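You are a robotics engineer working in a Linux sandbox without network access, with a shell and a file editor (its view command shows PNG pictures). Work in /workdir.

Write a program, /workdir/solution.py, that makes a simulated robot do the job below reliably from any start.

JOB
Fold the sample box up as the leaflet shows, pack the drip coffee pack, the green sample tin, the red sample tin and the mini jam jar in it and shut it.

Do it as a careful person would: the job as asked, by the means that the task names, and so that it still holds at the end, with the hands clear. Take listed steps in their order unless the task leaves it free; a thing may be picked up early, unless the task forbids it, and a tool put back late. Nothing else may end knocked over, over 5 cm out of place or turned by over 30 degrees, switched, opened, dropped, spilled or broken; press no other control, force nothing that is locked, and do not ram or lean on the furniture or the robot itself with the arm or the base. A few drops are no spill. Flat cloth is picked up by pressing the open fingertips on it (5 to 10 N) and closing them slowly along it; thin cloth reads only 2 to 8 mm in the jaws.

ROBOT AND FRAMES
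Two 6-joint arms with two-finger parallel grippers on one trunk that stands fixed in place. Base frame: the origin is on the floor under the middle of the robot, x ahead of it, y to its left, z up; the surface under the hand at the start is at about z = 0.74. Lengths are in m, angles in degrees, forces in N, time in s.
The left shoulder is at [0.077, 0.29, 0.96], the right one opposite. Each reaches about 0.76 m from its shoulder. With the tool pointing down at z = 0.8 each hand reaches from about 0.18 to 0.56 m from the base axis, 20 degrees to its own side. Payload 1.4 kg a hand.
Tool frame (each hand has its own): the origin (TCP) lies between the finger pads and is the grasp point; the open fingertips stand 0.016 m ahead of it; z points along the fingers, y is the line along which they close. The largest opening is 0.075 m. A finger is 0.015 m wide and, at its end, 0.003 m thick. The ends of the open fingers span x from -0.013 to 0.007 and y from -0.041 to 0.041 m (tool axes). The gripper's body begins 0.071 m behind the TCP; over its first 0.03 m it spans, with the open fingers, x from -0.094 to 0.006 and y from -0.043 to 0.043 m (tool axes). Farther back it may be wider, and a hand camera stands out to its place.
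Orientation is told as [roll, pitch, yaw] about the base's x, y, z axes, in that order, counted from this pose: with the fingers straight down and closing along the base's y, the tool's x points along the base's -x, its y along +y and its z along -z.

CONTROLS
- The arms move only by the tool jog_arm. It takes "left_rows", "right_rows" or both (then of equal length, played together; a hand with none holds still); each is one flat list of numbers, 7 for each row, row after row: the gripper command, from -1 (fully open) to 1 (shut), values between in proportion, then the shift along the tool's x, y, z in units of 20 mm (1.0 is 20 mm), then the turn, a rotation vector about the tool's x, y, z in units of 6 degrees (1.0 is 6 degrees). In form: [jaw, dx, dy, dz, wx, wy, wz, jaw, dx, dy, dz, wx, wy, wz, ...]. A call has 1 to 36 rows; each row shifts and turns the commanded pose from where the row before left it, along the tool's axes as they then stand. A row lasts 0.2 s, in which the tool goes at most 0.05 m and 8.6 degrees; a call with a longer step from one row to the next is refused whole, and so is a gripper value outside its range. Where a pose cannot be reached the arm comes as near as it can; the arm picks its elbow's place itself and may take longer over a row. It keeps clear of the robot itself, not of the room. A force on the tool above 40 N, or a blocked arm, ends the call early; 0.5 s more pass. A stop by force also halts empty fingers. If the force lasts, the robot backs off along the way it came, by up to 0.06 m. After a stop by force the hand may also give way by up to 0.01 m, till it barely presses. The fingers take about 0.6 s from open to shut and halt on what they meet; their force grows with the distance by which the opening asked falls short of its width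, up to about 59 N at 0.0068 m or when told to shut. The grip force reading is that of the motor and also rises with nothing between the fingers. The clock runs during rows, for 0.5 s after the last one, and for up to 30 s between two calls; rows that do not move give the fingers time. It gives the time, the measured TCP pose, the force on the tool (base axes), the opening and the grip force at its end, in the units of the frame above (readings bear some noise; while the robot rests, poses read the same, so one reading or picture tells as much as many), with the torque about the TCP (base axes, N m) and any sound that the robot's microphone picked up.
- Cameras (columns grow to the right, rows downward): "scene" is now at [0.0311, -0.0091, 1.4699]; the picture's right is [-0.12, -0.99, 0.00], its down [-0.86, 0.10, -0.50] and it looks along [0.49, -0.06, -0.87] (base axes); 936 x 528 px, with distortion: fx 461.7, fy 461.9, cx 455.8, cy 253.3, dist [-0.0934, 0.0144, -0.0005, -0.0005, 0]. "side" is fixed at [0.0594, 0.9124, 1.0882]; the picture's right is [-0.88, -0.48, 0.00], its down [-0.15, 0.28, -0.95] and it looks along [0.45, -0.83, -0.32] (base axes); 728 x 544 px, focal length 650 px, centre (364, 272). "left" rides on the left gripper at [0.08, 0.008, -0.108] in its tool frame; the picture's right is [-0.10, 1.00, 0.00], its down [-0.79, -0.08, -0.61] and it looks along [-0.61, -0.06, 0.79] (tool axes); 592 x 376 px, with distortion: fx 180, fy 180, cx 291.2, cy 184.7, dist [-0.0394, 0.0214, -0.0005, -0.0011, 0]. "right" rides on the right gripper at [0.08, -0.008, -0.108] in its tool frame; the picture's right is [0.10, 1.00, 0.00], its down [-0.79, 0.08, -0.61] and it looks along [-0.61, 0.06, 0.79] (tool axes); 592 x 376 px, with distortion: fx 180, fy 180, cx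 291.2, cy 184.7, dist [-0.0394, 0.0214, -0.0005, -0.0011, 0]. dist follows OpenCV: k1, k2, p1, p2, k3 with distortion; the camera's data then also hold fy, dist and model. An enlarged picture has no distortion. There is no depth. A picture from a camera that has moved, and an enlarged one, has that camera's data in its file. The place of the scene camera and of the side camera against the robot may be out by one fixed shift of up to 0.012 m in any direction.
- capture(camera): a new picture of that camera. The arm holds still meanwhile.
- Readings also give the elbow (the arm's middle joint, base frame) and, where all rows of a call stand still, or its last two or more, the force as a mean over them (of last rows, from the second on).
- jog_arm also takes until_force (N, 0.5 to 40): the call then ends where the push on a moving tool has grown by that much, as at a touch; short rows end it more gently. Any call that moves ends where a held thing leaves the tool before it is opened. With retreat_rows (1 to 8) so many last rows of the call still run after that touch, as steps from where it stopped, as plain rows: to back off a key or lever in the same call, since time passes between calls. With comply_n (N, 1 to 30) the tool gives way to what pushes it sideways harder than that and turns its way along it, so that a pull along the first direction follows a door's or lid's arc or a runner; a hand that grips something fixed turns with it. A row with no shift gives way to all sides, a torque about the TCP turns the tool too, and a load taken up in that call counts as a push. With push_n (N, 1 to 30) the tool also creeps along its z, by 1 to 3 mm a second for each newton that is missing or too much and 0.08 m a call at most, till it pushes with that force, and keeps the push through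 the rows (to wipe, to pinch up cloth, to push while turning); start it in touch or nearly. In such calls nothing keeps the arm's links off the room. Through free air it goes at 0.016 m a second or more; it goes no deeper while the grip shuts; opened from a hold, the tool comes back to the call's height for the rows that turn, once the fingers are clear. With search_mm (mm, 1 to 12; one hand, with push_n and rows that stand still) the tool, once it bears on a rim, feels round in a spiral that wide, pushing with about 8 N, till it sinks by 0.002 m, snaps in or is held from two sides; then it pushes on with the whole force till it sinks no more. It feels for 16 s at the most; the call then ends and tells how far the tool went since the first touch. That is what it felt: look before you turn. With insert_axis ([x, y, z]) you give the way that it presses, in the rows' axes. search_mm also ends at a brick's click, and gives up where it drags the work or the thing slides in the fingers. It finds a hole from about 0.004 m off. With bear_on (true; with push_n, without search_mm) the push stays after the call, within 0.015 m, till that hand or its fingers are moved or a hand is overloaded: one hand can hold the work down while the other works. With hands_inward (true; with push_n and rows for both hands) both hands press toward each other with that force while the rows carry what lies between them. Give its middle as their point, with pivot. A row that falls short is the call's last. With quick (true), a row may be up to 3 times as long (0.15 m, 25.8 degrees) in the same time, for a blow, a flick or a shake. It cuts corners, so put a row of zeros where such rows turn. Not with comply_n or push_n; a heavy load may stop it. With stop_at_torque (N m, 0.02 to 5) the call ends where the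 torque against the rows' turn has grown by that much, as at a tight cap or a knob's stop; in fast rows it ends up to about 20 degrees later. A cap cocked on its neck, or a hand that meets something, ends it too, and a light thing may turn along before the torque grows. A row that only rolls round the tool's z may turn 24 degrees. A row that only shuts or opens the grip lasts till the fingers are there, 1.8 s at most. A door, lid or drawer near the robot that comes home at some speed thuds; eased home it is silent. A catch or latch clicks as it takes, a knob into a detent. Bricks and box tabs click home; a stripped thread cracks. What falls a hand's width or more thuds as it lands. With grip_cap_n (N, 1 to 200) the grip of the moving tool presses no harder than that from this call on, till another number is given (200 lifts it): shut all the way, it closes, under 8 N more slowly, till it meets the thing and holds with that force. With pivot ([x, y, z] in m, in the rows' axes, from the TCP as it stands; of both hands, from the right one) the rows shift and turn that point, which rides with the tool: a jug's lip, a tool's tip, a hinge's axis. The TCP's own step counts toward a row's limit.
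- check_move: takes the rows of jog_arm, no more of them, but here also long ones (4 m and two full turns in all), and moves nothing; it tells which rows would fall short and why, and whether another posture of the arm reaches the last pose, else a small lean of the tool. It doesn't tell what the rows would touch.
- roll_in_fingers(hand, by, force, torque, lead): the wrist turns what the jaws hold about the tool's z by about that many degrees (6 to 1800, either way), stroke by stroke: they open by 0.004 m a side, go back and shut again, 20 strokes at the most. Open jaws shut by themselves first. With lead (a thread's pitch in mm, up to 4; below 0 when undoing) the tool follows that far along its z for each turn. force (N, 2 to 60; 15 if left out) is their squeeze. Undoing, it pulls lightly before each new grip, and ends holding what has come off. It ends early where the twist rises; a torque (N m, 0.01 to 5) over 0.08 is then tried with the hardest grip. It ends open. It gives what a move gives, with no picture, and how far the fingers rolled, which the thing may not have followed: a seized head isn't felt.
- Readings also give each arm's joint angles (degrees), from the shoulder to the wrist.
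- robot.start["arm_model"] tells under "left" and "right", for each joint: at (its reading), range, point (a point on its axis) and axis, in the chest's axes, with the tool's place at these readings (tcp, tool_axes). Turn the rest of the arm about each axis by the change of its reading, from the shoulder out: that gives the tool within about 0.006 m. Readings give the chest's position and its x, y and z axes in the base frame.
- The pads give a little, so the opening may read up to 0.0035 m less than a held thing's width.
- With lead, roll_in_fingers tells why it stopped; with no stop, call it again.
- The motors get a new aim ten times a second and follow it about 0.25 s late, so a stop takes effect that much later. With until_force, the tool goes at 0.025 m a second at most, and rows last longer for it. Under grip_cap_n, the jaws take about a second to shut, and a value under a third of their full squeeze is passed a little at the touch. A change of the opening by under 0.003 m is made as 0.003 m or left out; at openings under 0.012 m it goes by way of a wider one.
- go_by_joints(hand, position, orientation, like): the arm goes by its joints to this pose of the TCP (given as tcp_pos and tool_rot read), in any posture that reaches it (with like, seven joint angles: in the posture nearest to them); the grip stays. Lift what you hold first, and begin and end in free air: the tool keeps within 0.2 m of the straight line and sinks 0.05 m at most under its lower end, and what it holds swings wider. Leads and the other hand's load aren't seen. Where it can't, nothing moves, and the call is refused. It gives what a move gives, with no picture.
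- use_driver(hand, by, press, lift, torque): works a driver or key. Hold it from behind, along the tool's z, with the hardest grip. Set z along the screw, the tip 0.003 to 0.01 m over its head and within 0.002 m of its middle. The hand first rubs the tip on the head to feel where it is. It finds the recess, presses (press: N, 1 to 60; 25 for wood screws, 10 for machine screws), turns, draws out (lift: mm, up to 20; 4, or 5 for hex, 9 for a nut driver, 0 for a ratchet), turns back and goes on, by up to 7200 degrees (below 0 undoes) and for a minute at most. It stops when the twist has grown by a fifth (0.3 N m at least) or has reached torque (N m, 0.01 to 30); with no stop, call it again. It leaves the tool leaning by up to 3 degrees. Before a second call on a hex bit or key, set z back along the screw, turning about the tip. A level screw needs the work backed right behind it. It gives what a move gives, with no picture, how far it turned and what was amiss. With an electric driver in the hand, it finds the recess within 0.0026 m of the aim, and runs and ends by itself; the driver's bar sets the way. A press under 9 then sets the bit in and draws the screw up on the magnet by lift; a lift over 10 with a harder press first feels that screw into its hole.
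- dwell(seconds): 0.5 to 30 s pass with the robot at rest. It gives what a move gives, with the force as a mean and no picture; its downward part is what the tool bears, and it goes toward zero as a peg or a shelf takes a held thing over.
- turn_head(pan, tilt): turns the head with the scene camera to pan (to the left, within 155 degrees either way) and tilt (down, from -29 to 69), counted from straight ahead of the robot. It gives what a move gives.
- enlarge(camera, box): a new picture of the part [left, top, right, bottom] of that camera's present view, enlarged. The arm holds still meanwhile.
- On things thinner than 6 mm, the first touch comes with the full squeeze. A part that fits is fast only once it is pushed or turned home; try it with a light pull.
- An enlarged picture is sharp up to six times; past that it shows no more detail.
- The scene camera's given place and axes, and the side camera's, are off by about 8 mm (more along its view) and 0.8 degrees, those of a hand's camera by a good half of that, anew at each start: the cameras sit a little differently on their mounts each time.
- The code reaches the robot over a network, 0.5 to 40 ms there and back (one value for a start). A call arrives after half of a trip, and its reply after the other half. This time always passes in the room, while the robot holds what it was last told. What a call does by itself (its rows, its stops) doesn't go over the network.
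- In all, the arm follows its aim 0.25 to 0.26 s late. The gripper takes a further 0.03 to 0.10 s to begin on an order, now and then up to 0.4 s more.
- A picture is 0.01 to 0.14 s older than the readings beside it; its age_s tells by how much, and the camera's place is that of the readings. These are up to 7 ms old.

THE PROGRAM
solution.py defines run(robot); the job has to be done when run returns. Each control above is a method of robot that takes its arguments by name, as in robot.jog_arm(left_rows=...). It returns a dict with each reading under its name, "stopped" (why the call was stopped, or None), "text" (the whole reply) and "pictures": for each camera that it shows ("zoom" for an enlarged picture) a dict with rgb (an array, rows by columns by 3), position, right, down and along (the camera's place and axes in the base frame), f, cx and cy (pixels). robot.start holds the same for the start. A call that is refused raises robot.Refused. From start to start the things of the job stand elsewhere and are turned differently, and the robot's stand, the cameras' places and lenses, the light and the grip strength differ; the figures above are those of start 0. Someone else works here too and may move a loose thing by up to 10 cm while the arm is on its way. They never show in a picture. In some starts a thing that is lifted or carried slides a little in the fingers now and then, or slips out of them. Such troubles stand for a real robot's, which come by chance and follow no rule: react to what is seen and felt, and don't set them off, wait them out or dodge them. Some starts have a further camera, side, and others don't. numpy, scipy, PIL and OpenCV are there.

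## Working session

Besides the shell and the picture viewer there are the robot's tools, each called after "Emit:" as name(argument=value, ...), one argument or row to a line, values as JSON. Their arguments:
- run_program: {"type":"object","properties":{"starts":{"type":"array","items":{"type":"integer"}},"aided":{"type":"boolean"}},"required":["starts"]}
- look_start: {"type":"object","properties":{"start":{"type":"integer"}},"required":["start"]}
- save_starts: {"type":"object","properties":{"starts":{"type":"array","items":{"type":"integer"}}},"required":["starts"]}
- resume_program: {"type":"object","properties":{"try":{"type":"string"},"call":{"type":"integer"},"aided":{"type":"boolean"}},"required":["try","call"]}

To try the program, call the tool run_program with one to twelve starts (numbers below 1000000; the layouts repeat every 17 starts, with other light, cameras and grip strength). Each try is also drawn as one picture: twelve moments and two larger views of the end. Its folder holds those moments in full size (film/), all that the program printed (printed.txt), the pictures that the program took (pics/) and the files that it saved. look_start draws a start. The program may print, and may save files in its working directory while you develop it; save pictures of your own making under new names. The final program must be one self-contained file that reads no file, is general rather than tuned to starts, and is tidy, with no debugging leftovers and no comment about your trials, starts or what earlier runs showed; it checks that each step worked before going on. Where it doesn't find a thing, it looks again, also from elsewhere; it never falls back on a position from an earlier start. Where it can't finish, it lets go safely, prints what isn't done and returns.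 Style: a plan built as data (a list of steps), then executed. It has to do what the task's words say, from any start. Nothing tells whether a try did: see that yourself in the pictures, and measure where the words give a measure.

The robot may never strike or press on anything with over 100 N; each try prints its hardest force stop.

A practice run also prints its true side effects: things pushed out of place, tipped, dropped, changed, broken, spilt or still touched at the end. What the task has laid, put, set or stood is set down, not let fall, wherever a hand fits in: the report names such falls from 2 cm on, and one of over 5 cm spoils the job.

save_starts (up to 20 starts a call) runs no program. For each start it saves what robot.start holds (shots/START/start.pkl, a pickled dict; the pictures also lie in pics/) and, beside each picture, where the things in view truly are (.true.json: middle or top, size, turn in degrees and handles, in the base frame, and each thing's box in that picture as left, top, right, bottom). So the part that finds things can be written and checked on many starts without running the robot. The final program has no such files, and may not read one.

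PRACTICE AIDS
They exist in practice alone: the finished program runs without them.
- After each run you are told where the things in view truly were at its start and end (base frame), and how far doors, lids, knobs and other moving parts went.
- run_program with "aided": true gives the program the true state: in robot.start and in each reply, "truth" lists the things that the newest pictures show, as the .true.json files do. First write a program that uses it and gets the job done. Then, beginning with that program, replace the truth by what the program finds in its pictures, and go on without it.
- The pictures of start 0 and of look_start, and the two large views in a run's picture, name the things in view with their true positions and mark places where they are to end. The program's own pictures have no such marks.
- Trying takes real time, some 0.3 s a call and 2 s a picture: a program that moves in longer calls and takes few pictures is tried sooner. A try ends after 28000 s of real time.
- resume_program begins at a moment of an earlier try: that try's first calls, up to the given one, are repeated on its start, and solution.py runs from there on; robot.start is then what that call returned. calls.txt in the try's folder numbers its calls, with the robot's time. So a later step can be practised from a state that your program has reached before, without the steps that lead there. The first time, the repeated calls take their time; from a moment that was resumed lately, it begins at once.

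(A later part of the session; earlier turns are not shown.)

```bash
cd /workdir; for s in 1 2 4 5 7 12; do echo "#### $s"; grep -v "^[0-9]*   fit" runs/119_start$s/log.txt | grep -v "^[0-9]* cal" | grep "FAILED\|!!\|== \(6\|13\|22\|23\)" | cut -c1-260; done
```

```text
#### 1
143 == 6 fold the right wall up (call 120, real 146) [0.408 0.161 y10 t0 ]
569    !! stopped in row 2 (right hand): force 40 N latch_front_wall
580    !! heard: click, click latch_front_wall
586 == 13 set the box for packing (call 465, real 711) [0.403 0.136 y7 t0 L=89 R=89 LFe=90 RFe=90 LBe=94 RBe=93 F=90 T=80 I=100]
757    !! stopped in row 11 (left hand): the held thing left the tool stroke
890 == 22 shut the lid (call 698, real 1053) [0.373 0.070 y-4 t0 L=89 R=90 LFe=90 RFe=90 LBe=93 RBe=92 F=90 T=80 I=100 Fl=62 LW=83 RW=87]
1018 FAILED Trouble('the lid is stuck') [('shut_lid', 1826), ('tuck_flap', 1782)] [0.378 0.064 y-2 t0 L=90 R=90 LFe=90 RFe=90 LBe=91 RBe=92 F=90 T=80 I=99 B=88 Lid=94 Fl=85 LW=88 RW=88]
1041 FAILED IndexError('tuple index out of range') [('shut_lid', 1821), ('swing_lid', 1756), ('insist', 813), ('move', 799)] [0.381 0.071 y-2 t0 L=90 R=90 LFe=90 RFe=90 LBe=90 RBe=91 F=90 T=80 I=99 B=88 Lid=95 Fl=85 LW=88 RW=88]
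#### 2
129    !! stopped in row 6 (left hand): force 40 N shift_box
137 == 6 fold the right wall up (call 118, real 136) [0.415 0.154 y-31 t0 ]
171    !! stopped in row 4 (left hand): force 40 N stroke
178    !! stopped in row 10 (left hand): the arm was blocked (hand on something outside) stroke
192    !! stopped in row 9 (left hand): the arm was blocked (hand on something outside) stroke
206    !! stopped in row 10 (left hand): the arm was blocked (hand on something outside) stroke
220    !! stopped in row 10 (left hand): the arm was blocked (hand on something outside) stroke
251    !! stopped in row 9 (left hand): the arm was blocked (hand on something outside) stroke
266    !! stopped in row 8 (left hand): the arm was blocked (hand on something outside) stroke
279    !! stopped in row 6 (left hand): force 40 N shift_box
299    !! stopped in row 8 (left hand): the arm was blocked (hand on something outside) stroke
396    !! stopped in row 7 (left hand): the held thing left the tool stroke
586    !! stopped in row 5 (right hand): force 40 N crease_front_wall
668    !! row 1 (row 1: the arm would meet the other arm crease_front_wall
675 FAILED Trouble('the front wall does not come up') [('close_front_wall', 1625), ('crease_front_wall', 1569)] [0.382 0.259 y-1 t0 L=78 R=76 LFe=74 RFe=74 LBe=92 RBe=94 F=22 T=16 I=5]
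748    !! stopped in row 2 (right hand): the arm was blocked (hand on something outside) roll_inner_wall
750    !! stopped in row 7 (right hand): the arm was blocked (hand on something outside) roll_inner_wall
753    !! stopped in row 7 (right hand): the arm was blocked (hand on something outside) roll_inner_wall
755    !! stopped in row 7 (right hand): the arm was blocked (hand on something outside) roll_inner_wall
770    !! stopped in row 3 (right hand): the held thing left the tool latch_front_wall
781    !! heard: click, click latch_front_wall
786 == 13 set the box for packing (call 629, real 943) [0.396 0.161 y0 t0 L=89 R=89 LFe=90 RFe=90 LBe=91 RBe=94 F=90 T=81 I=98]
818 FAILED Trouble('the left hand cannot reach [0.398, 0.105, 0.825]') [('move_box', 1189), ('steer_box', 1154), ('watch', 1004), ('travel', 850), ('swing_to', 819)] [0.366 0.198 y-72 t0 L=89 R=89 LFe=90 RFe=90 LBe=92 RBe=94 F=90 T=81 I=98]
821    !! row 7 (row 7: joint 4 at its end (1 is at the shoulder) clear_hands
822    !! row 1 (row 1: joint 4 at its end (1 is at the shoulder) clear_hands
825 FAILED Trouble('the left hand cannot reach [0.398, 0.105, 0.825]') [('move_box', 1189), ('steer_box', 1154), ('watch', 1004), ('travel', 850), ('swing_to', 819)] [0.366 0.198 y-72 t0 L=89 R=89 LFe=90 RFe=90 LBe=92 RBe=94 F=90 T=81 I=98]
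#### 4
158 == 6 fold the right wall up (call 131, real 155) [0.420 0.163 y-4 t0 ]
475    !! stopped in row 2 (right hand): the arm was blocked (hand on something outside) roll_inner_wall
478    !! stopped in row 7 (right hand): the arm was blocked (hand on something outside) roll_inner_wall
539    !! stopped in row 2 (right hand): the arm was blocked (hand on something outside) roll_inner_wall
542    !! stopped in row 6 (right hand): the arm was blocked (hand on something outside) roll_inner_wall
546    !! stopped in row 3 (right hand): the arm was blocked (hand on something outside) roll_inner_wall
548    !! stopped in row 5 (right hand): the arm was blocked (hand on something outside) roll_inner_wall
550    !! stopped in row 6 (right hand): the arm was blocked (hand on something outside) roll_inner_wall
553    !! stopped in row 6 (right hand): the arm was blocked (hand on something outside) roll_inner_wall
557    !! stopped in row 7 (right hand): the held thing left the tool roll_inner_wall
559    !! stopped in row 2 (right hand): the held thing left the tool roll_inner_wall
602 FAILED Trouble('the right hand cannot reach [0.391, 0.078, 0.762]') [('close_front_wall', 1628), ('latch_front_wall', 1608), ('follow', 860), ('insist', 813), ('move', 789)] [0.402 0.150 y-1 t0 L=87 R=87 LFe=90 RFe=90 LBe=92 RBe=94 F=90 T=42 I=116]
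648    !! stopped in row 2 (right hand): the held thing left the tool roll_inner_wall
652    !! stopped in row 2 (right hand): the arm was blocked (hand on something outside) roll_inner_wall
655    !! stopped in row 6 (right hand): the arm was blocked (hand on something outside) roll_inner_wall
660    !! stopped in row 2 (right hand): the arm was blocked (hand on something outside) roll_inner_wall
662    !! stopped in row 6 (right hand): the arm was blocked (hand on something outside) roll_inner_wall
665    !! stopped in row 7 (right hand): the arm was blocked (hand on something outside) roll_inner_wall
667    !! stopped in row 7 (right hand): the arm was blocked (hand on something outside) roll_inner_wall
679    !! stopped in row 2 (right hand): the arm was blocked (hand on something outside) roll_inner_wall
682    !! stopped in row 6 (right hand): the arm was blocked (hand on something outside) roll_inner_wall
684    !! stopped in row 7 (right hand): the arm was blocked (hand on something outside) roll_inner_wall
686    !! stopped in row 7 (right hand): the arm was blocked (hand on something outside) roll_inner_wall
838 FAILED Trouble('the front wall does not come up') [('close_front_wall', 1625), ('crease_front_wall', 1569)] [0.410 0.152 y-2 t0 L=79 R=77 LFe=74 RFe=73 LBe=92 RBe=94 F=21 T=28 I=73]
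#### 5
134 == 6 fold the right wall up (call 112, real 140) [0.424 0.147 y-20 t0 ]
226    !! stopped in row 11 (left hand): the held thing left the tool stroke
240    !! stopped in row 11 (left hand): the held thing left the tool stroke
452    !! stopped in row 10 (right hand): force 40 N raise_front_wall
470    !! stopped in row 3 (right hand): the held thing left the tool latch_front_wall
513 FAILED Trouble('the box is lost from sight') [('close_front_wall', 1624), ('hold_base', 1435), ('hold_down', 1426), ('watch', 1014)] [0.395 0.219 y-3 t0 L=72 R=75 LFe=74 RFe=76 LBe=94 RBe=95 F=10 T=7 I=6]
538 FAILED Trouble('the box is lost from sight') [('close_front_wall', 1624), ('hold_base', 1435), ('hold_down', 1426), ('watch', 1014)] [0.395 0.219 y-3 t0 L=72 R=75 LFe=74 RFe=76 LBe=94 RBe=95 F=10 T=7 I=6]
#### 7
167    !! stopped in row 7 (left hand): force 40 N shift_box
175 == 6 fold the right wall up (call 145, real 181) [0.415 0.144 y-6 t0 ]
262    !! stopped in row 11 (left hand): the held thing left the tool stroke
600    !! stopped in row 1 (right hand): the held thing left the tool latch_front_wall
621    !! stopped in row 2 (right hand): force 40 N latch_front_wall
631    !! heard: click, click latch_front_wall
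636 == 13 set the box for packing (call 503, real 760) [0.405 0.141 y-2 t0 L=89 R=89 LFe=90 RFe=90 LBe=94 RBe=96 F=90 T=80 I=99]
678    !! stopped in row 5 (left hand): the held thing left the tool stroke
732    !! stopped in row 7 (left hand): the arm was blocked (hand on something outside) stroke
825    !! stopped in row 12 (left hand): the held thing left the tool stroke
953 == 22 shut the lid (call 747, real 1104) [0.383 0.055 y-15 t0 L=89 R=90 LFe=90 RFe=90 LBe=87 RBe=95 F=90 T=80 I=99 Fl=55 LW=88 RW=89]
965    !! row 4 (row 4: the arm would meet the robot's body hold_down
1015    !! row 2 (row 2: the arm would meet the robot's body swing_lid
1210 FAILED Trouble('the lid does not stay shut') [('shut_lid', 1831)] [0.415 0.138 y-26 t0 L=89 R=89 LFe=90 RFe=90 LBe=88 RBe=89 F=90 T=81 I=98 B=53 Lid=57 Fl=-6 LW=88 RW=89]
1247 FAILED IndexError('tuple index out of range') [('shut_lid', 1821), ('swing_lid', 1756), ('insist', 813), ('move', 799)] [0.415 0.138 y-26 t0 L=89 R=89 LFe=90 RFe=90 LBe=88 RBe=89 F=90 T=81 I=98 B=53 Lid=57 Fl=-6 LW=88 RW=89]
#### 12
107 == 6 fold the right wall up (call 93, real 107) [0.412 0.155 y4 t0 ]
419    !! stopped in row 2 (right hand): the arm was blocked (hand on something outside) roll_inner_wall
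446    !! heard: click, click latch_front_wall
452 == 13 set the box for packing (call 349, real 536) [0.406 0.141 y-3 t0 L=89 R=89 LFe=90 RFe=90 LBe=92 RBe=93 F=90 T=80 I=99]
495    !! stopped in row 5 (left hand): the held thing left the tool stroke
547    !! stopped in row 7 (left hand): the arm was blocked (hand on something outside) stroke
626    !! stopped in row 11 (left hand): the held thing left the tool stroke
687 FAILED Trouble('the right hand cannot reach [0.364, 0.104, 0.826]') [('pack', 1678), ('carry', 1295), ('insist', 813), ('move', 789)] [0.383 0.062 y-15 t0 L=89 R=89 LFe=90 RFe=90 LBe=92 RBe=93 F=90 T=80 I=99 Fl=54 LW=88 RW=88]
721    !! row 1 (row 1: joint 6 at its end (1 is at the shoulder) settle
826 == 22 shut the lid (call 638, real 958) [0.387 0.063 y-16 t0 L=89 R=89 LFe=90 RFe=90 LBe=89 RBe=93 F=90 T=80 I=99 Fl=54 LW=88 RW=88]
932 == 23 end (call 714, real 1100) [0.390 0.058 y-16 t0 L=90 R=90 LFe=90 RFe=90 LBe=90 RBe=93 F=90 T=80 I=99 B=88 Lid=93 Fl=86 LW=88 RW=88]
```

```bash
cd /workdir && cat src/h_lid.py
```

```text
# ---------------------------------------------------------------------------- packing

def packing_pose(job):
    """Where the lid's edges are folded and the box is packed."""
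    corners = [(0.137, 0.145), (0.137, 0.265), (0.07, 0.325), (0.09, 0.0)]
    return work_pose(job, (0.385, 0.06, -15), corners, (-0.0815, 0.205))


def is_packed(job, sample):
    """Whether the right hand's camera shows the sample standing in its place in the box."""
    x, y, yaw, leans = sample.slot
    if np.abs(job.box.of(sample.place)[:2]).max() > 0.08:
        return False
    job.watch(job.right, lambda box: grasp(box.at(x, y, HALF), box.yaw + yaw, leans[0], 0.06).raised(0.075))
    sample.place = job.box.at(x, y, HALF)
    if fit_sample(job.look(job.right), sample, 0.02) > 0.7:
        corners = job.box.of(sample.solid(sample.yaw) + sample.place)
        return bool((np.abs(corners[:, :2] - (0, 0.003)) < (0.079, 0.066)).all())
    find_samples(job, [sample])
    return False


def pack(job, name):
    """Put a sample in its place in the box."""
    sample = next(sample for sample in job.samples if sample.name == name)
    x, y, yaw, leans = sample.slot

    def put(_, lean):
        return grasp(job.box.at(x, y, HALF), job.box.yaw + yaw, lean, OPEN)

    job.park(job.left)
    for _ in range(6):
        if is_packed(job, sample):
            return
        if not job.box.near(job.station, 0.014, 5):
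            job.park(job.right)
            bring_back(job)
            job.park(job.left)
        carry(job, sample, put, leans, 0.072)
    raise Trouble(f"the {name} does not get into the box")


# ---------------------------------------------------------------------------- the lid

class Lid:
    """Aims about the lid, for the angles `back` of the back wall and `lid` of the lid's own crease."""

    def __init__(self, box, along=0.0):
        self.plane, self.flap = Plane(box, "back wall", along), np.clip(box.angle["flap"], 45, 68)

    @staticmethod
    def spot(back, lid, reach, gap=0.0):
        """A place on the lid's outer face."""
        return 0.0505 * ray(back) + reach * ray(back + lid) - gap * ray(back + lid + 90)

    def pinching(self, back, lid, pull=0, reach=0.021, width=0.003, squeeze=OPEN, **more):
        """The flap lies between the left hand's fingers."""
        plane, total = self.plane, back + lid
        flap = total + np.interp(total, (0, 30), (self.flap, 47))
        return Aim(plane.at(*self.spot(back, lid, 0.1483) + reach * ray(flap)), plane.axes(flap - 90, -min(28, 12 + 0.3 * total)),
                   width, 0, plane.way(*pull * ray(total + 60)), squeeze=squeeze, **more)

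    def pushing(self, back, lid, reach, tilt, push, gap=0.003):
        """The left hand's closed fingers push the lid."""
        plane = self.plane
        return Aim(plane.at(*self.spot(back, lid, reach, gap)), plane.axes(-tilt, np.interp(tilt, (15, 30), (-15, -28))), 0, 0,
                   plane.way(*push * ray(back + lid + 90)))

    def tucking(self, y, push=0, tilt=17, z=0.063):
        """The upright back of the right hand's closed fingers meets the flap's edge."""
        return Aim(self.plane.at(y - 0.079, z), self.plane.axes(tilt, -12), 0, 0, self.plane.way(push, 0))


def look_at_lid(job):
    """Measure the lid from behind; returns the angles of its two creases."""
    job.watch(job.left, lambda box: Lid(box).pushing(20, 0, 0.22, 40, 0), {"back wall": (0, 95), "lid": (0, 95)})
    return job.box.angle["back wall"], job.box.angle["lid"]


def hold_box(job):
    """Hold the box down by a tin in it, leaning out of the lid's way."""
    tin = next(sample for sample in job.samples if sample.name == "green tin")
    hold_down(job, job.right, (*tin.slot[:2], HALF + tin.size[2]), turn(X, 45) @ tool(0, -10, 0), 0, 11)


def crease_back_wall(job):
    """Pull the lid up by its flap, till it stays high enough for a finger to get under it."""
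    hand = job.left
    for _ in range(5):
        back, lid = look_at_lid(job)
        if back + lid > 22:
            return back, lid
        aims = Lid(job.box)
        hand.insist(aims.pinching(back, lid, 0, 0.065, 0.03, 0))
        hand.settle(0.003)
        hand.insist(aims.pinching(back, lid, 0, 0.021, 0.03, 0), step=0.015)
        hand.settle(0.003)
        hand.insist(aims.pinching(back, lid, rows=3), rest=5, grip=12)
        hand.trim = np.zeros(6)
        hand.insist(*[aims.pinching(angle, 5, 2) for angle in np.linspace(back + 8, 65, 6)], step=0.025)
        job.link.wait(4)
        free = partial(aims.pinching, 30, 3, 0, width=0.06, squeeze=0)
        hand.insist(aims.pinching(50, 4, 1), aims.pinching(34, 3), free(rows=3), free(reach=0.085), rest=0)
        job.box.angle["back wall"] = 32
    raise Trouble("the back wall does not come up")


def swing_lid(job, back, lid):
    """Push the back wall up and the lid over, till the flap hangs above the front wall."""
    hand, aims = job.left, Lid(job.box)
    under = aims.pushing(back, lid, 0.115, 48, 0, 0.05)
    under.tip[2] = max(under.tip[2], TABLE + 0.02)
    hand.insist(under.but(tip=under.tip + aims.plane.way(0.06, 0)), under)
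    hand.trim = np.zeros(6)
    raising = [(15, 25, 0.11, 52, 1.5), (30, 25, 0.095, 54, 2), (46, 25, 0.07, 54, 2.5), (62, 25, 0.045, 52, 3.2),
               (78, 22, 0.04, 48, 3.5), (90, 18, 0.04, 45, 3.5)]
    hand.insist(*[aims.pushing(*row) for row in raising if row[0] + row[1] > back + lid + 5], step=0.025)
    job.link.wait(4)
    offset = hand.follow([aims.pushing(90, angle, reach, 42, push) for angle, reach, push in
                          ((14, 0.075, 2.5), (16, 0.125, 2), (26, 0.128, 2.2), (34, 0.125, 1.8))], tolerance=0.005, most=0.015, tries=2)
    job.link.wait(3)
    held = job.right.aim.raised(0)
    job.right.insist(held, held.but(tip=held.tip - 0.05 * held.axes[:, 2]), held.but(tip=held.tip + aims.plane.way(-0.12, 0.06)), rest=0)
    hand.follow([aims.pushing(90, *row, 1.7) for row in ((45, 0.118, 38), (56, 0.108, 34), (66, 0.097, 30))],
                offset, 0.003, 0.015, tries=2)


def look_at_flap(job):
    """Measure the lid and its flap from beside the front wall."""
    job.watch(job.right, lambda box: Lid(box, -0.01).tucking(-0.135, 0, 22, 0.07), {"lid": (44, 97), "flap": (15, 110)})
    return job.box.angle["lid"], job.box.angle["flap"]


def lower_lid(job, angle, push, offset=NONE):
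    return job.left.follow([Lid(job.box).pushing(90, angle, 0.075, 35, push)], offset, 0.003, 0.015, tries=2)


def tuck_flap(job):
    """Guide the flap in behind the front wall as the lid comes down."""
    hand, offset = job.right, lower_lid(job, 64, 3)
    job.box.angle.update({"back wall": 90, "lid": 64})
    if not 50 < look_at_flap(job)[0] < 76 or job.box.angle["back wall"] < 78:
        raise Trouble("the lid is stuck")
    offset = lower_lid(job, 64, 3.5, offset)
    tucking = Lid(job.box, -0.01).tucking
    hand.insist(tucking(-0.112, 0, 12))
    hand.settle(0.003)
    hand.trim = np.zeros(6)
    lead = hand.follow([tucking(*row) for row in ((-0.096, 1, 12), (-0.084, 2, 12), (-0.073, 2.5, 15), (-0.063, 2.8, 18))],
                       tolerance=0.003, most=0.012, tries=2)
    offset = lower_lid(job, 70, 5, offset)
    hand.follow([tucking(-0.063, 2.8, 19)], lead, 0.003, 0.012, tries=2)
    lower_lid(job, 80, 4, lower_lid(job, 76, 5, offset))
    hand.insist(tucking(-0.085), tucking(-0.13, z=0.07), rest=0)
    job.box.angle["lid"] = 85


def press_lid(job, seconds):
    """Press the lid home, then lift the finger a little; tells whether the lid stays down."""
    pushing = Lid(job.box).pushing
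    job.left.insist(pushing(90, 90, 0.075, 30, 8).but(rows=4))
    job.link.wait(seconds)
    job.left.insist(pushing(90, 90, 0.075, 30, 0), pushing(90, 68, 0.075, 35, 0))
    job.link.wait(5)
    lid, flap = look_at_flap(job)
    return lid > 85 and flap > 68


def is_shut(job):
    """Whether the scene camera sees the outline of a shut box, and card all over it."""
    view = job.stand_back()
    job.box = fit_box([view], job.box, ()) or job.box
    hull = np.zeros_like(view.card)
    cv2.fillConvexPoly(hull, cv2.convexHull(view.project(np.vstack(job.box.outlines())).round().astype(np.int32)), 1)
    card = cv2.morphologyEx(view.card, cv2.MORPH_CLOSE, np.ones((7, 7))) & cv2.dilate(hull, np.ones((25, 25)))
    return (card & hull).sum() > 0.85 * (card | hull).sum()


def shut_lid(job):
    job.park(job.right)
    hold_box(job)
    swing_lid(job, *crease_back_wall(job))
    tuck_flap(job)
    for attempt in range(6):
        lid, flap = look_at_flap(job)
        if lid < 76 or flap < 68:
            tuck_flap(job)
        elif press_lid(job, 5 + 5 * attempt):
            break
    job.left.insist(*[Lid(job.box).pushing(90, angle, 0.085, tilt, 0) for angle, tilt in ((55, 36), (30, 42), (0, 45))], rest=0)
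    if not is_shut(job):
        raise Trouble("the lid does not stay shut")
```

```bash
cd /workdir && cat src/c_hand.py src/d_job.py
```

```text
# --------------------------------------------------------------------------- the arms

JOINTS = [0, 1, 3, 4, 5, 6]                             # the third reading is a dummy
STIFFNESS = np.array([80, 80, 80, 10, 10, 10.0])        # of the joint servos, N m / rad
FLEX = np.array([0.03, 0.03, 0.03, 0.55, 0.55, 0.55])   # unseen by the encoders, degrees / N m
MASSES = np.array([1.47, 0.98, 0.47, 0.4, 0.75])        # links and gripper, kg
SPARE = np.array([2, 2, 18, 2, 2, 2])                   # of each joint's range, degrees
DECK = (0.185, 0.865)                                   # the hands stay ahead of or above the robot's deck
BULK = np.array([(0.08, 0, -0.108)] + [(x, y, -0.071) for x in (0.006, -0.094) for y in (-0.043, 0.043)])


@dataclass
class Aim:
    """Where a fingertip is to be and what it is to exert there.

    `finger` is -1 or 1 for the finger on that side of the tool's y, 0 for between them.
    `squeeze` asks the jaws for that much less than `width`."""
    tip: np.ndarray
    axes: np.ndarray
    width: float = OPEN
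    finger: int = 0
    force: np.ndarray = field(default_factory=NONE.copy)
    torque: np.ndarray = field(default_factory=NONE.copy)
    squeeze: float = 0.0
    rows: int = 1

    @property
    def tcp(self):
        return self.tip - self.axes @ [0, self.finger * self.width / 2, TIP]

    @property
    def jaw(self):
        return float(np.clip(1 - 2 * (self.width - self.squeeze) / OPEN, -1, 1))

    def but(self, **changes):
        return replace(self, **changes)

    def raised(self, height):
        """The same pose higher up, and exerting nothing."""
        return Aim(self.tip + height * Z, self.axes, self.width, self.finger, squeeze=self.squeeze)


class Arm:
    """Kinematics of one arm, with the errors that calibration finds."""

    def __init__(self, start, name):
        model = start["arm_model"][name]
        self.home, self.range = np.array(model["at"])[JOINTS], np.array(model["range"])[JOINTS]
        self.points = np.array(model["point"])[JOINTS] + start["chest position"]
        self.spindles = unit(np.array(model["axis"])[JOINTS])
        self.tcp = np.array(model["tcp"]) + start["chest position"]
        self.tool = Rotation.from_matrix(np.array(model["tool_axes"]).T).as_matrix()
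        self.offsets, self.shift = np.zeros(6), np.zeros(3)

    def forward(self, joints):
        """TCP, tool axes, and a point on and the direction of each joint's axis."""
        axes, shift, points, spindles = np.eye(3), np.zeros(3), [], []
        for point, spindle, angle in zip(self.points, self.spindles, joints - self.home):
            points.append(axes @ point + shift)
            spindles.append(axes @ spindle)
            rotation = turn(spindle, angle)
            axes, shift = axes @ rotation, shift + axes @ (point - rotation @ point)
        return axes @ self.tcp + shift, axes @ self.tool, np.array(points), np.array(spindles)

    def inverse(self, tcp, axes, joints):
        """Joint angles near the given ones for a pose, and by how far they miss it."""
        for _ in range(60):
            place, now, points, spindles = self.forward(joints)
            error = np.r_[tcp - place, 0.2 * now @ between(now, axes)]
            if np.linalg.norm(error) < 5e-5:
                break
            jacobian = np.r_[np.cross(spindles, place - points).T, 0.2 * spindles.T]
            step = np.degrees(np.linalg.solve(jacobian.T @ jacobian + 2e-5 * np.eye(6), jacobian.T @ error))
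            joints = np.clip(joints + step * min(1, 25 / np.abs(step).max()), *self.range.T)
        return joints, np.linalg.norm(error)

    def loads(self, joints, aim=None):
        """Torques on the joints from the arm's weight, and those that an aim's push needs."""
        tcp, axes, points, spindles = self.forward(joints)
        centres = np.array([(points[1] + points[2]) / 2, (points[2] + points[3]) / 2, points[4], points[5],
                            tcp + axes @ [-0.03, 0, -0.09]])
        beyond = np.arange(5) >= np.arange(6)[:, None] - 1
        weight = -9.81 * (np.cross(spindles[:, None], centres - points[:, None])[..., 2] * beyond) @ MASSES
        if aim is None:
            return weight, np.zeros(6)
        contact = tcp + axes @ [0, aim.finger * aim.width / 2, TIP]
        return weight, np.cross(spindles, contact - points) @ aim.force + spindles @ aim.torque

    def command(self, aim, joints):
        """Joint command for an aim, the true joint angles there, and the miss."""
        joints, miss = self.inverse(aim.tcp - self.shift, aim.axes, joints)
        weight, push = self.loads(joints, aim)
        return joints - self.offsets - FLEX * (weight - push) + np.degrees(push / STIFFNESS), joints, miss

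    def true_pose(self, joints, aim=None):
        weight, push = self.loads(joints, aim)
        tcp, axes, _, _ = self.forward(joints + self.offsets + FLEX * (weight - push))
        return tcp + self.shift, axes


class Hand:
    """Moves one arm by aims and takes its camera's pictures."""

    def __init__(self, link, name):
        self.link, self.name = link, name
        self.arm = Arm(link.state, name)
        self.mount = np.zeros(6)
        self.table = None
        self.aim = None
        self.trim = np.zeros(6)
        self.target = self.reading
        self.adrift = True

    @property
    def reading(self):
        return np.array(self.link.state[self.name + "_tcp_pos"]), tool(*self.link.state[self.name + "_tool_rot"])

    @property
    def joints(self):
        return np.array(self.link.state[self.name + "_joint angles"])[JOINTS]

    @property
    def width(self):
        return min(self.link.state[self.name + "_opening"], OPEN)

    @property
    def axes(self):
        return self.arm.true_pose(self.joints, self.aim)[1]

    def tip(self, finger=0):
        tcp, axes = self.arm.true_pose(self.joints, self.aim)
        return tcp + axes @ [0, finger * self.width / 2, TIP]

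    def here(self, **changes):
        """An aim at the present pose."""
        return Aim(self.tip(), self.axes, self.width).but(**changes)

    def solve(self, aim, joints=None):
        """Joint command and true joint angles for an aim, or None where it is out of reach."""
        for seed in (self.joints if joints is None else joints, np.array([0, 60, 60, 40, 90, 0.0])):
            command, found, miss = self.arm.command(aim, seed)
            if miss < 0.003:
                return command, found
        return None

    def can(self, *aims):
        """Whether the arm has room for these aims, within its joints' range and clear of its deck."""
        for aim in aims:
            x, _, z = (aim.tcp + BULK @ aim.axes.T).T
            solved = None if ((x < DECK[0]) & (z < DECK[1])).any() else self.solve(aim)
            if solved is None or (np.abs(solved[0] - self.arm.range.mean(1)) > np.ptp(self.arm.range, axis=1) / 2 - SPARE).any():
                return False
        return True

    def drawn_in(self, aim):
        """An aim in free air, moved toward the shoulder if it lies too far out."""
        inward = unit((self.arm.points[0] - aim.tip) * [1, 1, 0])
        nearer = (aim.but(tip=aim.tip + pull * inward) for pull in np.arange(0, 0.1, 0.012))
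        return next(filter(self.can, nearer), aim)

    def bearable(self, aim, limit=0.09):
        """The aim with no more force than a command within `limit` of it gives."""
        solved = self.solve(aim)
        lead = np.linalg.norm(self.arm.forward(solved[0])[0] - self.arm.forward(solved[1] - self.arm.offsets)[0]) if solved else 0
        share = limit / max(lead, limit)
        return aim.but(force=share * aim.force, torque=share * aim.torque)

    def move(self, *aims, step=0.03, swing=7, rest=1, grip=None):
        """Go through the aims in straight lines; tells whether the arm ran to the end."""
        rows, joints, (tcp, axes) = [], self.joints, self.target
        for aim in aims:
            solved = self.solve(aim, joints)
            if solved is None:
                raise Trouble(f"the {self.name} hand cannot reach {aim.tip.round(3).tolist()}")
            joints = solved[1]
            goal, goal_axes, _, _ = self.arm.forward(solved[0] + self.trim)
            spin = between(axes, goal_axes)
            count = max(aim.rows, int(np.ceil(max(np.linalg.norm(goal - tcp) / step,
                                                  np.degrees(np.linalg.norm(spin)) / swing))))
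            for _ in range(count):
                rows.append([aim.jaw, *(axes.T @ (goal - tcp) / count / 0.02), *(np.degrees(spin) / count / 6)])
                axes = axes @ twist(spin / count)
            tcp = goal
        rows += [[aims[-1].jaw] + [0] * 6] * rest
        self.aim, self.target = aims[-1], (tcp, axes)
        options = {} if grip is None else {"grip_cap_n": grip}
        for first in range(0, len(rows), 36):
            flat = [float(value) for row in rows[first:first + 36] for value in row]
            reply = self.link.call("jog_arm", **{self.name + "_rows": flat}, **options)
            if reply["stopped"] or any("out of reach" in key for key in reply):
                self.aim, self.target, self.adrift = self.aim.raised(0), self.reading, True
                self.trim = np.zeros(6)
                return False
        return True

    def insist(self, *aims, **options):
        """Move, and after a stop go on to the last aim."""
        return self.move(*aims, **options) or self.move(aims[-1], **options)

    def swing_to(self, aim):
        """Go by the joints through free air; the grip stays."""
        solved = self.solve(aim)
        if solved is None:
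            raise Trouble(f"the {self.name} hand cannot reach {aim.tip.round(3).tolist()}")
        tcp, axes, _, _ = self.arm.forward(solved[0])
        self.trim = np.zeros(6)
        try:
            reply = self.link.call("go_by_joints", hand=self.name, position=tcp.tolist(),
                                   orientation=angles_of(axes).tolist(), like=np.insert(solved[0], 2, 0).tolist())
        except self.link.robot.Refused:
            self.insist(aim)
            return
        self.aim, self.adrift = aim, bool(reply["stopped"])
        self.target = self.reading if self.adrift else (tcp, axes)

    def rise(self, height):
        """Go straight up, if the fingertips are lower than this above the table."""
        self.trim = np.zeros(6)
        lack = TABLE + height - min(self.tip(-1)[2], self.tip(1)[2])
        for share in (1, 0.8, 0.6):
            aim = self.here(tip=self.tip() + share * lack * Z)
            if lack > 0.006 and self.solve(aim):
                self.insist(aim, rest=0)
                return

    def let_go(self, height=0.07):
        """Stop pressing and go straight up."""
        self.insist(self.aim.raised(0), self.aim.raised(0.03), self.drawn_in(self.aim.raised(height)), rest=0)

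    def travel(self, aim, height=0.085):
        """Go to an aim in free air, over the box."""
        if np.linalg.norm((aim.tip - self.tip(aim.finger))[:2]) > 0.03 or \
                np.linalg.norm(between(self.axes, aim.axes)) > 0.5:
            self.rise(height)
            self.swing_to(self.drawn_in(aim.raised(max(0, TABLE + height - aim.tip[2]))))
        elif self.adrift:
            self.swing_to(self.here())
        self.trim = np.zeros(6)
        self.insist(aim)

    def follow(self, aims, offset=NONE, tolerance=0.004, most=0.03, tries=3, grip=None):
        """Go through aims under load, carrying along an offset that makes up for the arm's lag."""
        for aim in aims:
            for _ in range(tries):
                self.insist(aim.but(tip=aim.tip + offset), rest=0, step=0.02, grip=grip)
                error = aim.tip - self.tip(aim.finger)
                offset = np.clip(offset + 0.85 * error, -most, most)
                if np.linalg.norm(error) < tolerance:
                    break
        return offset

    def settle(self, tolerance=0.002):
        """Trim the joint command until the arm stands at its aim in spite of friction."""
        for _ in range(3):
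            if np.linalg.norm(self.arm.true_pose(self.joints, self.aim)[0] - self.aim.tcp) < tolerance:
                break
            self.trim = self.trim + 0.7 * (self.solve(self.aim)[0] - self.joints)
            self.move(self.aim.but(rows=1))

    def camera_pose(self, joints, mounted, aim=None):
        """True place and axes of the camera, from its nominal pose in the tool frame."""
        tcp, axes = self.arm.true_pose(joints, aim)
        return tcp + axes @ (mounted[0] + self.mount[:3]), axes @ twist(self.mount[3:]) @ mounted[1]

    def parts(self, tcp, axes):
        """Corner points of the two fingers and of the body's front at a pose."""
        finger = np.array([(7, 0, 16), (-13, 0, 16), (7, 3, 16), (7, 16, -25), (7, 21, -52), (7, 0, -60),
                           (-60, 0, -35), (-80, 0, -70)]) / 1000 + self.width / 2 * Y
        body = np.array([(7, 42, -56), (10, 40, -82), (10, 30, -125)]) / 1000
        return [tcp + part @ axes.T for part in (finger, finger * [1, -1, 1], np.r_[body, body * [1, -1, 1]])]

    def solids(self):
        """Corner points of solids that cover the whole arm."""
        tcp, axes = self.arm.true_pose(self.joints, self.aim)
        _, _, joints, spindles = self.arm.forward(self.joints + self.arm.offsets)
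        _, shoulder, elbow, pitch, yaw, _ = joints + self.arm.shift
        crook = elbow + 0.3 * turn(spindles[2], -60) @ (pitch - elbow)
        wrist, camera = tcp + np.array([(0, 0, -0.11), BULK[0]]) @ axes.T
        limbs = [(shoulder, elbow, 0.05), (elbow, crook, 0.05), (crook, pitch, 0.04), (pitch, yaw, 0.055),
                 (yaw, wrist, 0.045), (wrist, camera, 0.022)]
        ball = unit(np.stack(np.meshgrid(*[(-1, 0, 1)] * 3), -1).reshape(-1, 3))
        rail = np.stack(np.meshgrid((-0.045, 0.02), (-0.066, 0.066), (-0.06, -0.1)), -1).reshape(-1, 3)
        return self.parts(tcp, axes) + [tcp + rail @ axes.T] + [np.r_[a + r * ball, b + r * ball] for a, b, r in limbs]

    def look(self, hidden=()):
        """A picture of the hand's camera, with the gripper and the `hidden` solids left out."""
        view = View(self.link.picture(self.name), self.table)
        tcp, axes = self.reading
        for part in self.parts(tcp, axes):
            view.hide(part)
        view.joints, view.mounted = self.joints, (axes.T @ (view.eye - tcp), axes.T @ view.axes)
        view.eye, view.axes = self.camera_pose(view.joints, view.mounted, self.aim)
        for part in hidden:
            view.hide(part)
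        self.table = view.classify().table
        return view

    def calibrate(self, views):
        """Find the joint offsets, the base's shift and the camera's mount from fitted views."""
        spread = np.r_[[3.0] * 6, 0.015, 0.015, 0.005, [0.005] * 3, [0.01] * 3]

        def misfit(values):
            self.arm.offsets, self.arm.shift, self.mount = np.split(values * spread, [6, 9])
            errors = []
            for view in views:
                eye, axes = self.camera_pose(view.joints, view.mounted)
                tip = view.mounted[1].T @ (TIP * Z - view.mounted[0])
                errors += [(view.eye + view.axes @ tip - eye - axes @ tip) / 0.001, between(axes, view.axes) / 0.005]
            return np.r_[np.ravel(errors), values]

        start = np.r_[self.arm.offsets, self.arm.shift, self.mount] / spread
        errors = misfit(least_squares(misfit, start, loss="soft_l1").x)[:-len(spread)]
        return 0.001 * np.linalg.norm(errors.reshape(-1, 2, 3)[:, 0], axis=1)


class Link:
    """The robot's newest readings, and the clicks that it has heard."""

    def __init__(self, robot):
        self.robot, self.state, self.clicks = robot, dict(robot.start), 0

    def call(self, control, **arguments):
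        reply = getattr(self.robot, control)(**arguments)
        self.state.update(reply)
        self.clicks += sum(line.count("click") for line in reply["text"].split("\n") if line.startswith("heard"))
        return reply

    def picture(self, camera):
        return self.robot.capture(camera=camera)["pictures"][camera]

    def wait(self, seconds):
        self.call("dwell", seconds=seconds)


# ------------------------------------------------------------------ looking at the work

class Job:
    """The robot, and what is known about the things before it."""

    def __init__(self, robot):
        self.link = Link(robot)
        self.left, self.right = self.hands = [Hand(self.link, name) for name in HANDS]
        self.box = Box((0.4, 0.15), 0)
        self.samples = samples()
        self.head_error = (NONE, NONE)
        self.table = self.room = self.pan = self.station = None

    def park(self, hand, wide=False):
        """Take a hand out of the other's way or, if `wide`, out of the scene camera's too."""
        side = 1 if hand is self.left else -1
        place = (0.25, 0.46 * side, 0.96) if wide else (0.27, 0.15 + 0.33 * side, 0.92)
        if np.linalg.norm(hand.tip() - place) > 0.04:
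            hand.rise(0.12)
            hand.swing_to(Aim(np.array(place), tool(), hand.width))

    def clear_hands(self):
        """Stop pressing, let go, draw the fingers back and take both hands away."""
        for hand in self.hands:
            with suppress(Trouble, self.link.robot.Refused):
                hand.trim = np.zeros(6)
                free = hand.here(width=min(OPEN, hand.width + 0.02), rows=4)
                hand.insist(free, hand.drawn_in(free.but(tip=free.tip - 0.04 * free.axes[:, 2] + 0.02 * Z)))
            with suppress(Trouble, self.link.robot.Refused):
                self.park(hand, wide=True)

    def overview(self):
        """A picture of the scene camera, whose own error is taken out."""
        view = View(self.link.picture("scene"), self.table)
        view.nudge(*self.head_error)
        view.sway = (0.004, 0.2)
        for solid in self.left.solids() + self.right.solids():
            view.hide(solid, 2)
        self.table = view.classify().table
        return view

    def look(self, hand):
        """A picture of one hand's camera, with the other hand left out."""
        return hand.look((self.right if hand is self.left else self.left).solids())

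    def stand_back(self):
        """A picture of the scene camera with both hands out of its way."""
        for hand in self.hands:
            self.park(hand, wide=True)
        return self.overview()

    def watch(self, hand, pose, unsure=()):
        """Bring a hand to the aim `pose(box)` and measure the box and the `unsure` creases from there."""
        for attempt in range(4):
            hand.travel(hand.drawn_in(pose(self.box).raised(0.02 * (attempt % 2))))
            found = fit_box([self.overview(), self.look(hand)], self.box, unsure)
            if found:
                shifted = np.linalg.norm(pose(found).tip - pose(self.box).tip) > 0.03
                self.box = found
                if not shifted:
                    return
            elif attempt:
                self.park(hand, wide=True)
                self.box = fit_box([self.overview()], self.box, unsure) or self.box
        raise Trouble("the box is lost from sight")


def find_blank(job):
    """Find the flat blank; its place in the scene picture fixes the common frame."""
    for job.pan in (8, 25, -8):
        job.link.call("turn_head", pan=job.pan, tilt=62)
        view = job.stand_back()
        eye, axes = view.eye, view.axes
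        search_box(view, job.box, range(-180, 180, 4))
        view.sway = (0.008, 0.8)
        (share,), (count,) = refine([view], job.box, (11, 7, 3, 3))
        if share > 0.7 and count > 120:
            job.head_error = (view.eye - eye, axes @ between(axes, view.axes))
            job.room = Room(view)
            return
    raise Trouble("the flat box is not to be seen")


def calibrate(job, side):
    """Calibrate one arm by pictures of the flat blank from several postures."""
    hand = getattr(job, side)
    y = job.box.centre[1]
    if hand is job.left:
        y = np.clip(y, 0.08, 0.25)
        poses = [(0.40, y + 0.05, tool(0, -10, 0)), (0.39, y + 0.12, tool(30, -15, 0)),
                 (0.39, y - 0.04, tool(-35, -15, 0)), (0.37, y + 0.12, tool(0, -10, 80)),
                 (0.36, y, turn(Y, 25) @ tool(0, -10, -90)), (0.44, y + 0.08, turn(Y, -30) @ tool(0, 0, -90)),
                 (0.38, y + 0.15, tool(0, -5, -60))]
    else:
        y = np.clip(y - 0.13, -0.1, 0.08)
        poses = [(0.39, y, tool(0, -20, 15)), (0.38, y, turn(X, 45) @ tool(0, -28, 0)),
                 (0.37, y - 0.05, turn(X, -15) @ tool(0, -22, 0)), (0.36, y + 0.04, tool(0, -35, 90)),
                 (0.34, y, turn(Y, -20) @ tool(0, -25, 90)), (0.36, y - 0.03, tool(10, -10, -45)),
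                 (0.40, y, tool(20, -25, 45))]
    seen, good = [], []
    hand.arm.offsets, hand.arm.shift, hand.mount = np.zeros(6), np.zeros(3), np.zeros(6)
    for x, y, axes in poses:
        aim = Aim(np.array([x, y, TABLE + 0.115]), axes, 0.04)
        if not hand.can(aim):
            continue
        hand.swing_to(aim)
        hand.move(aim)
        seen.append(hand.look())
        good = [view for view in seen if place_camera(hand, view, job.box, len(good))]
        if good:
            errors = hand.calibrate(good)
    found = fit_box([job.stand_back()], job.box, ())
    if found and not found.near(job.box, 0.005, 1.5):
        job.box = found
        raise Trouble("the blank has been moved")
    if len(good) < 4 or np.median(errors) > 0.003:
        raise Trouble(f"the {side} arm could not be calibrated")


def place_camera(hand, view, box, known):
    """Fit a view's camera to the blank, from the pose that `known` earlier views foretell."""
    doubt = 4.0 if known < 2 else 1.5
    view.sway, tries = (0.004 * doubt, doubt), []
    for spin in np.radians(doubt) * np.vstack([NONE, np.eye(3), -np.eye(3)]):
        view.eye, view.axes = hand.camera_pose(view.joints, view.mounted)
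        view.nudge(NONE, spin)
        (share,), (count,) = refine([view], box.copy(), (34, 22, 14, 8, 4, 2, 2), slide=1e-5)
        tries.append((count, share, view.eye, view.axes))
    count, share, view.eye, view.axes = max(tries, key=lambda t: t[0])
    return share > 0.7 and count > 50
```

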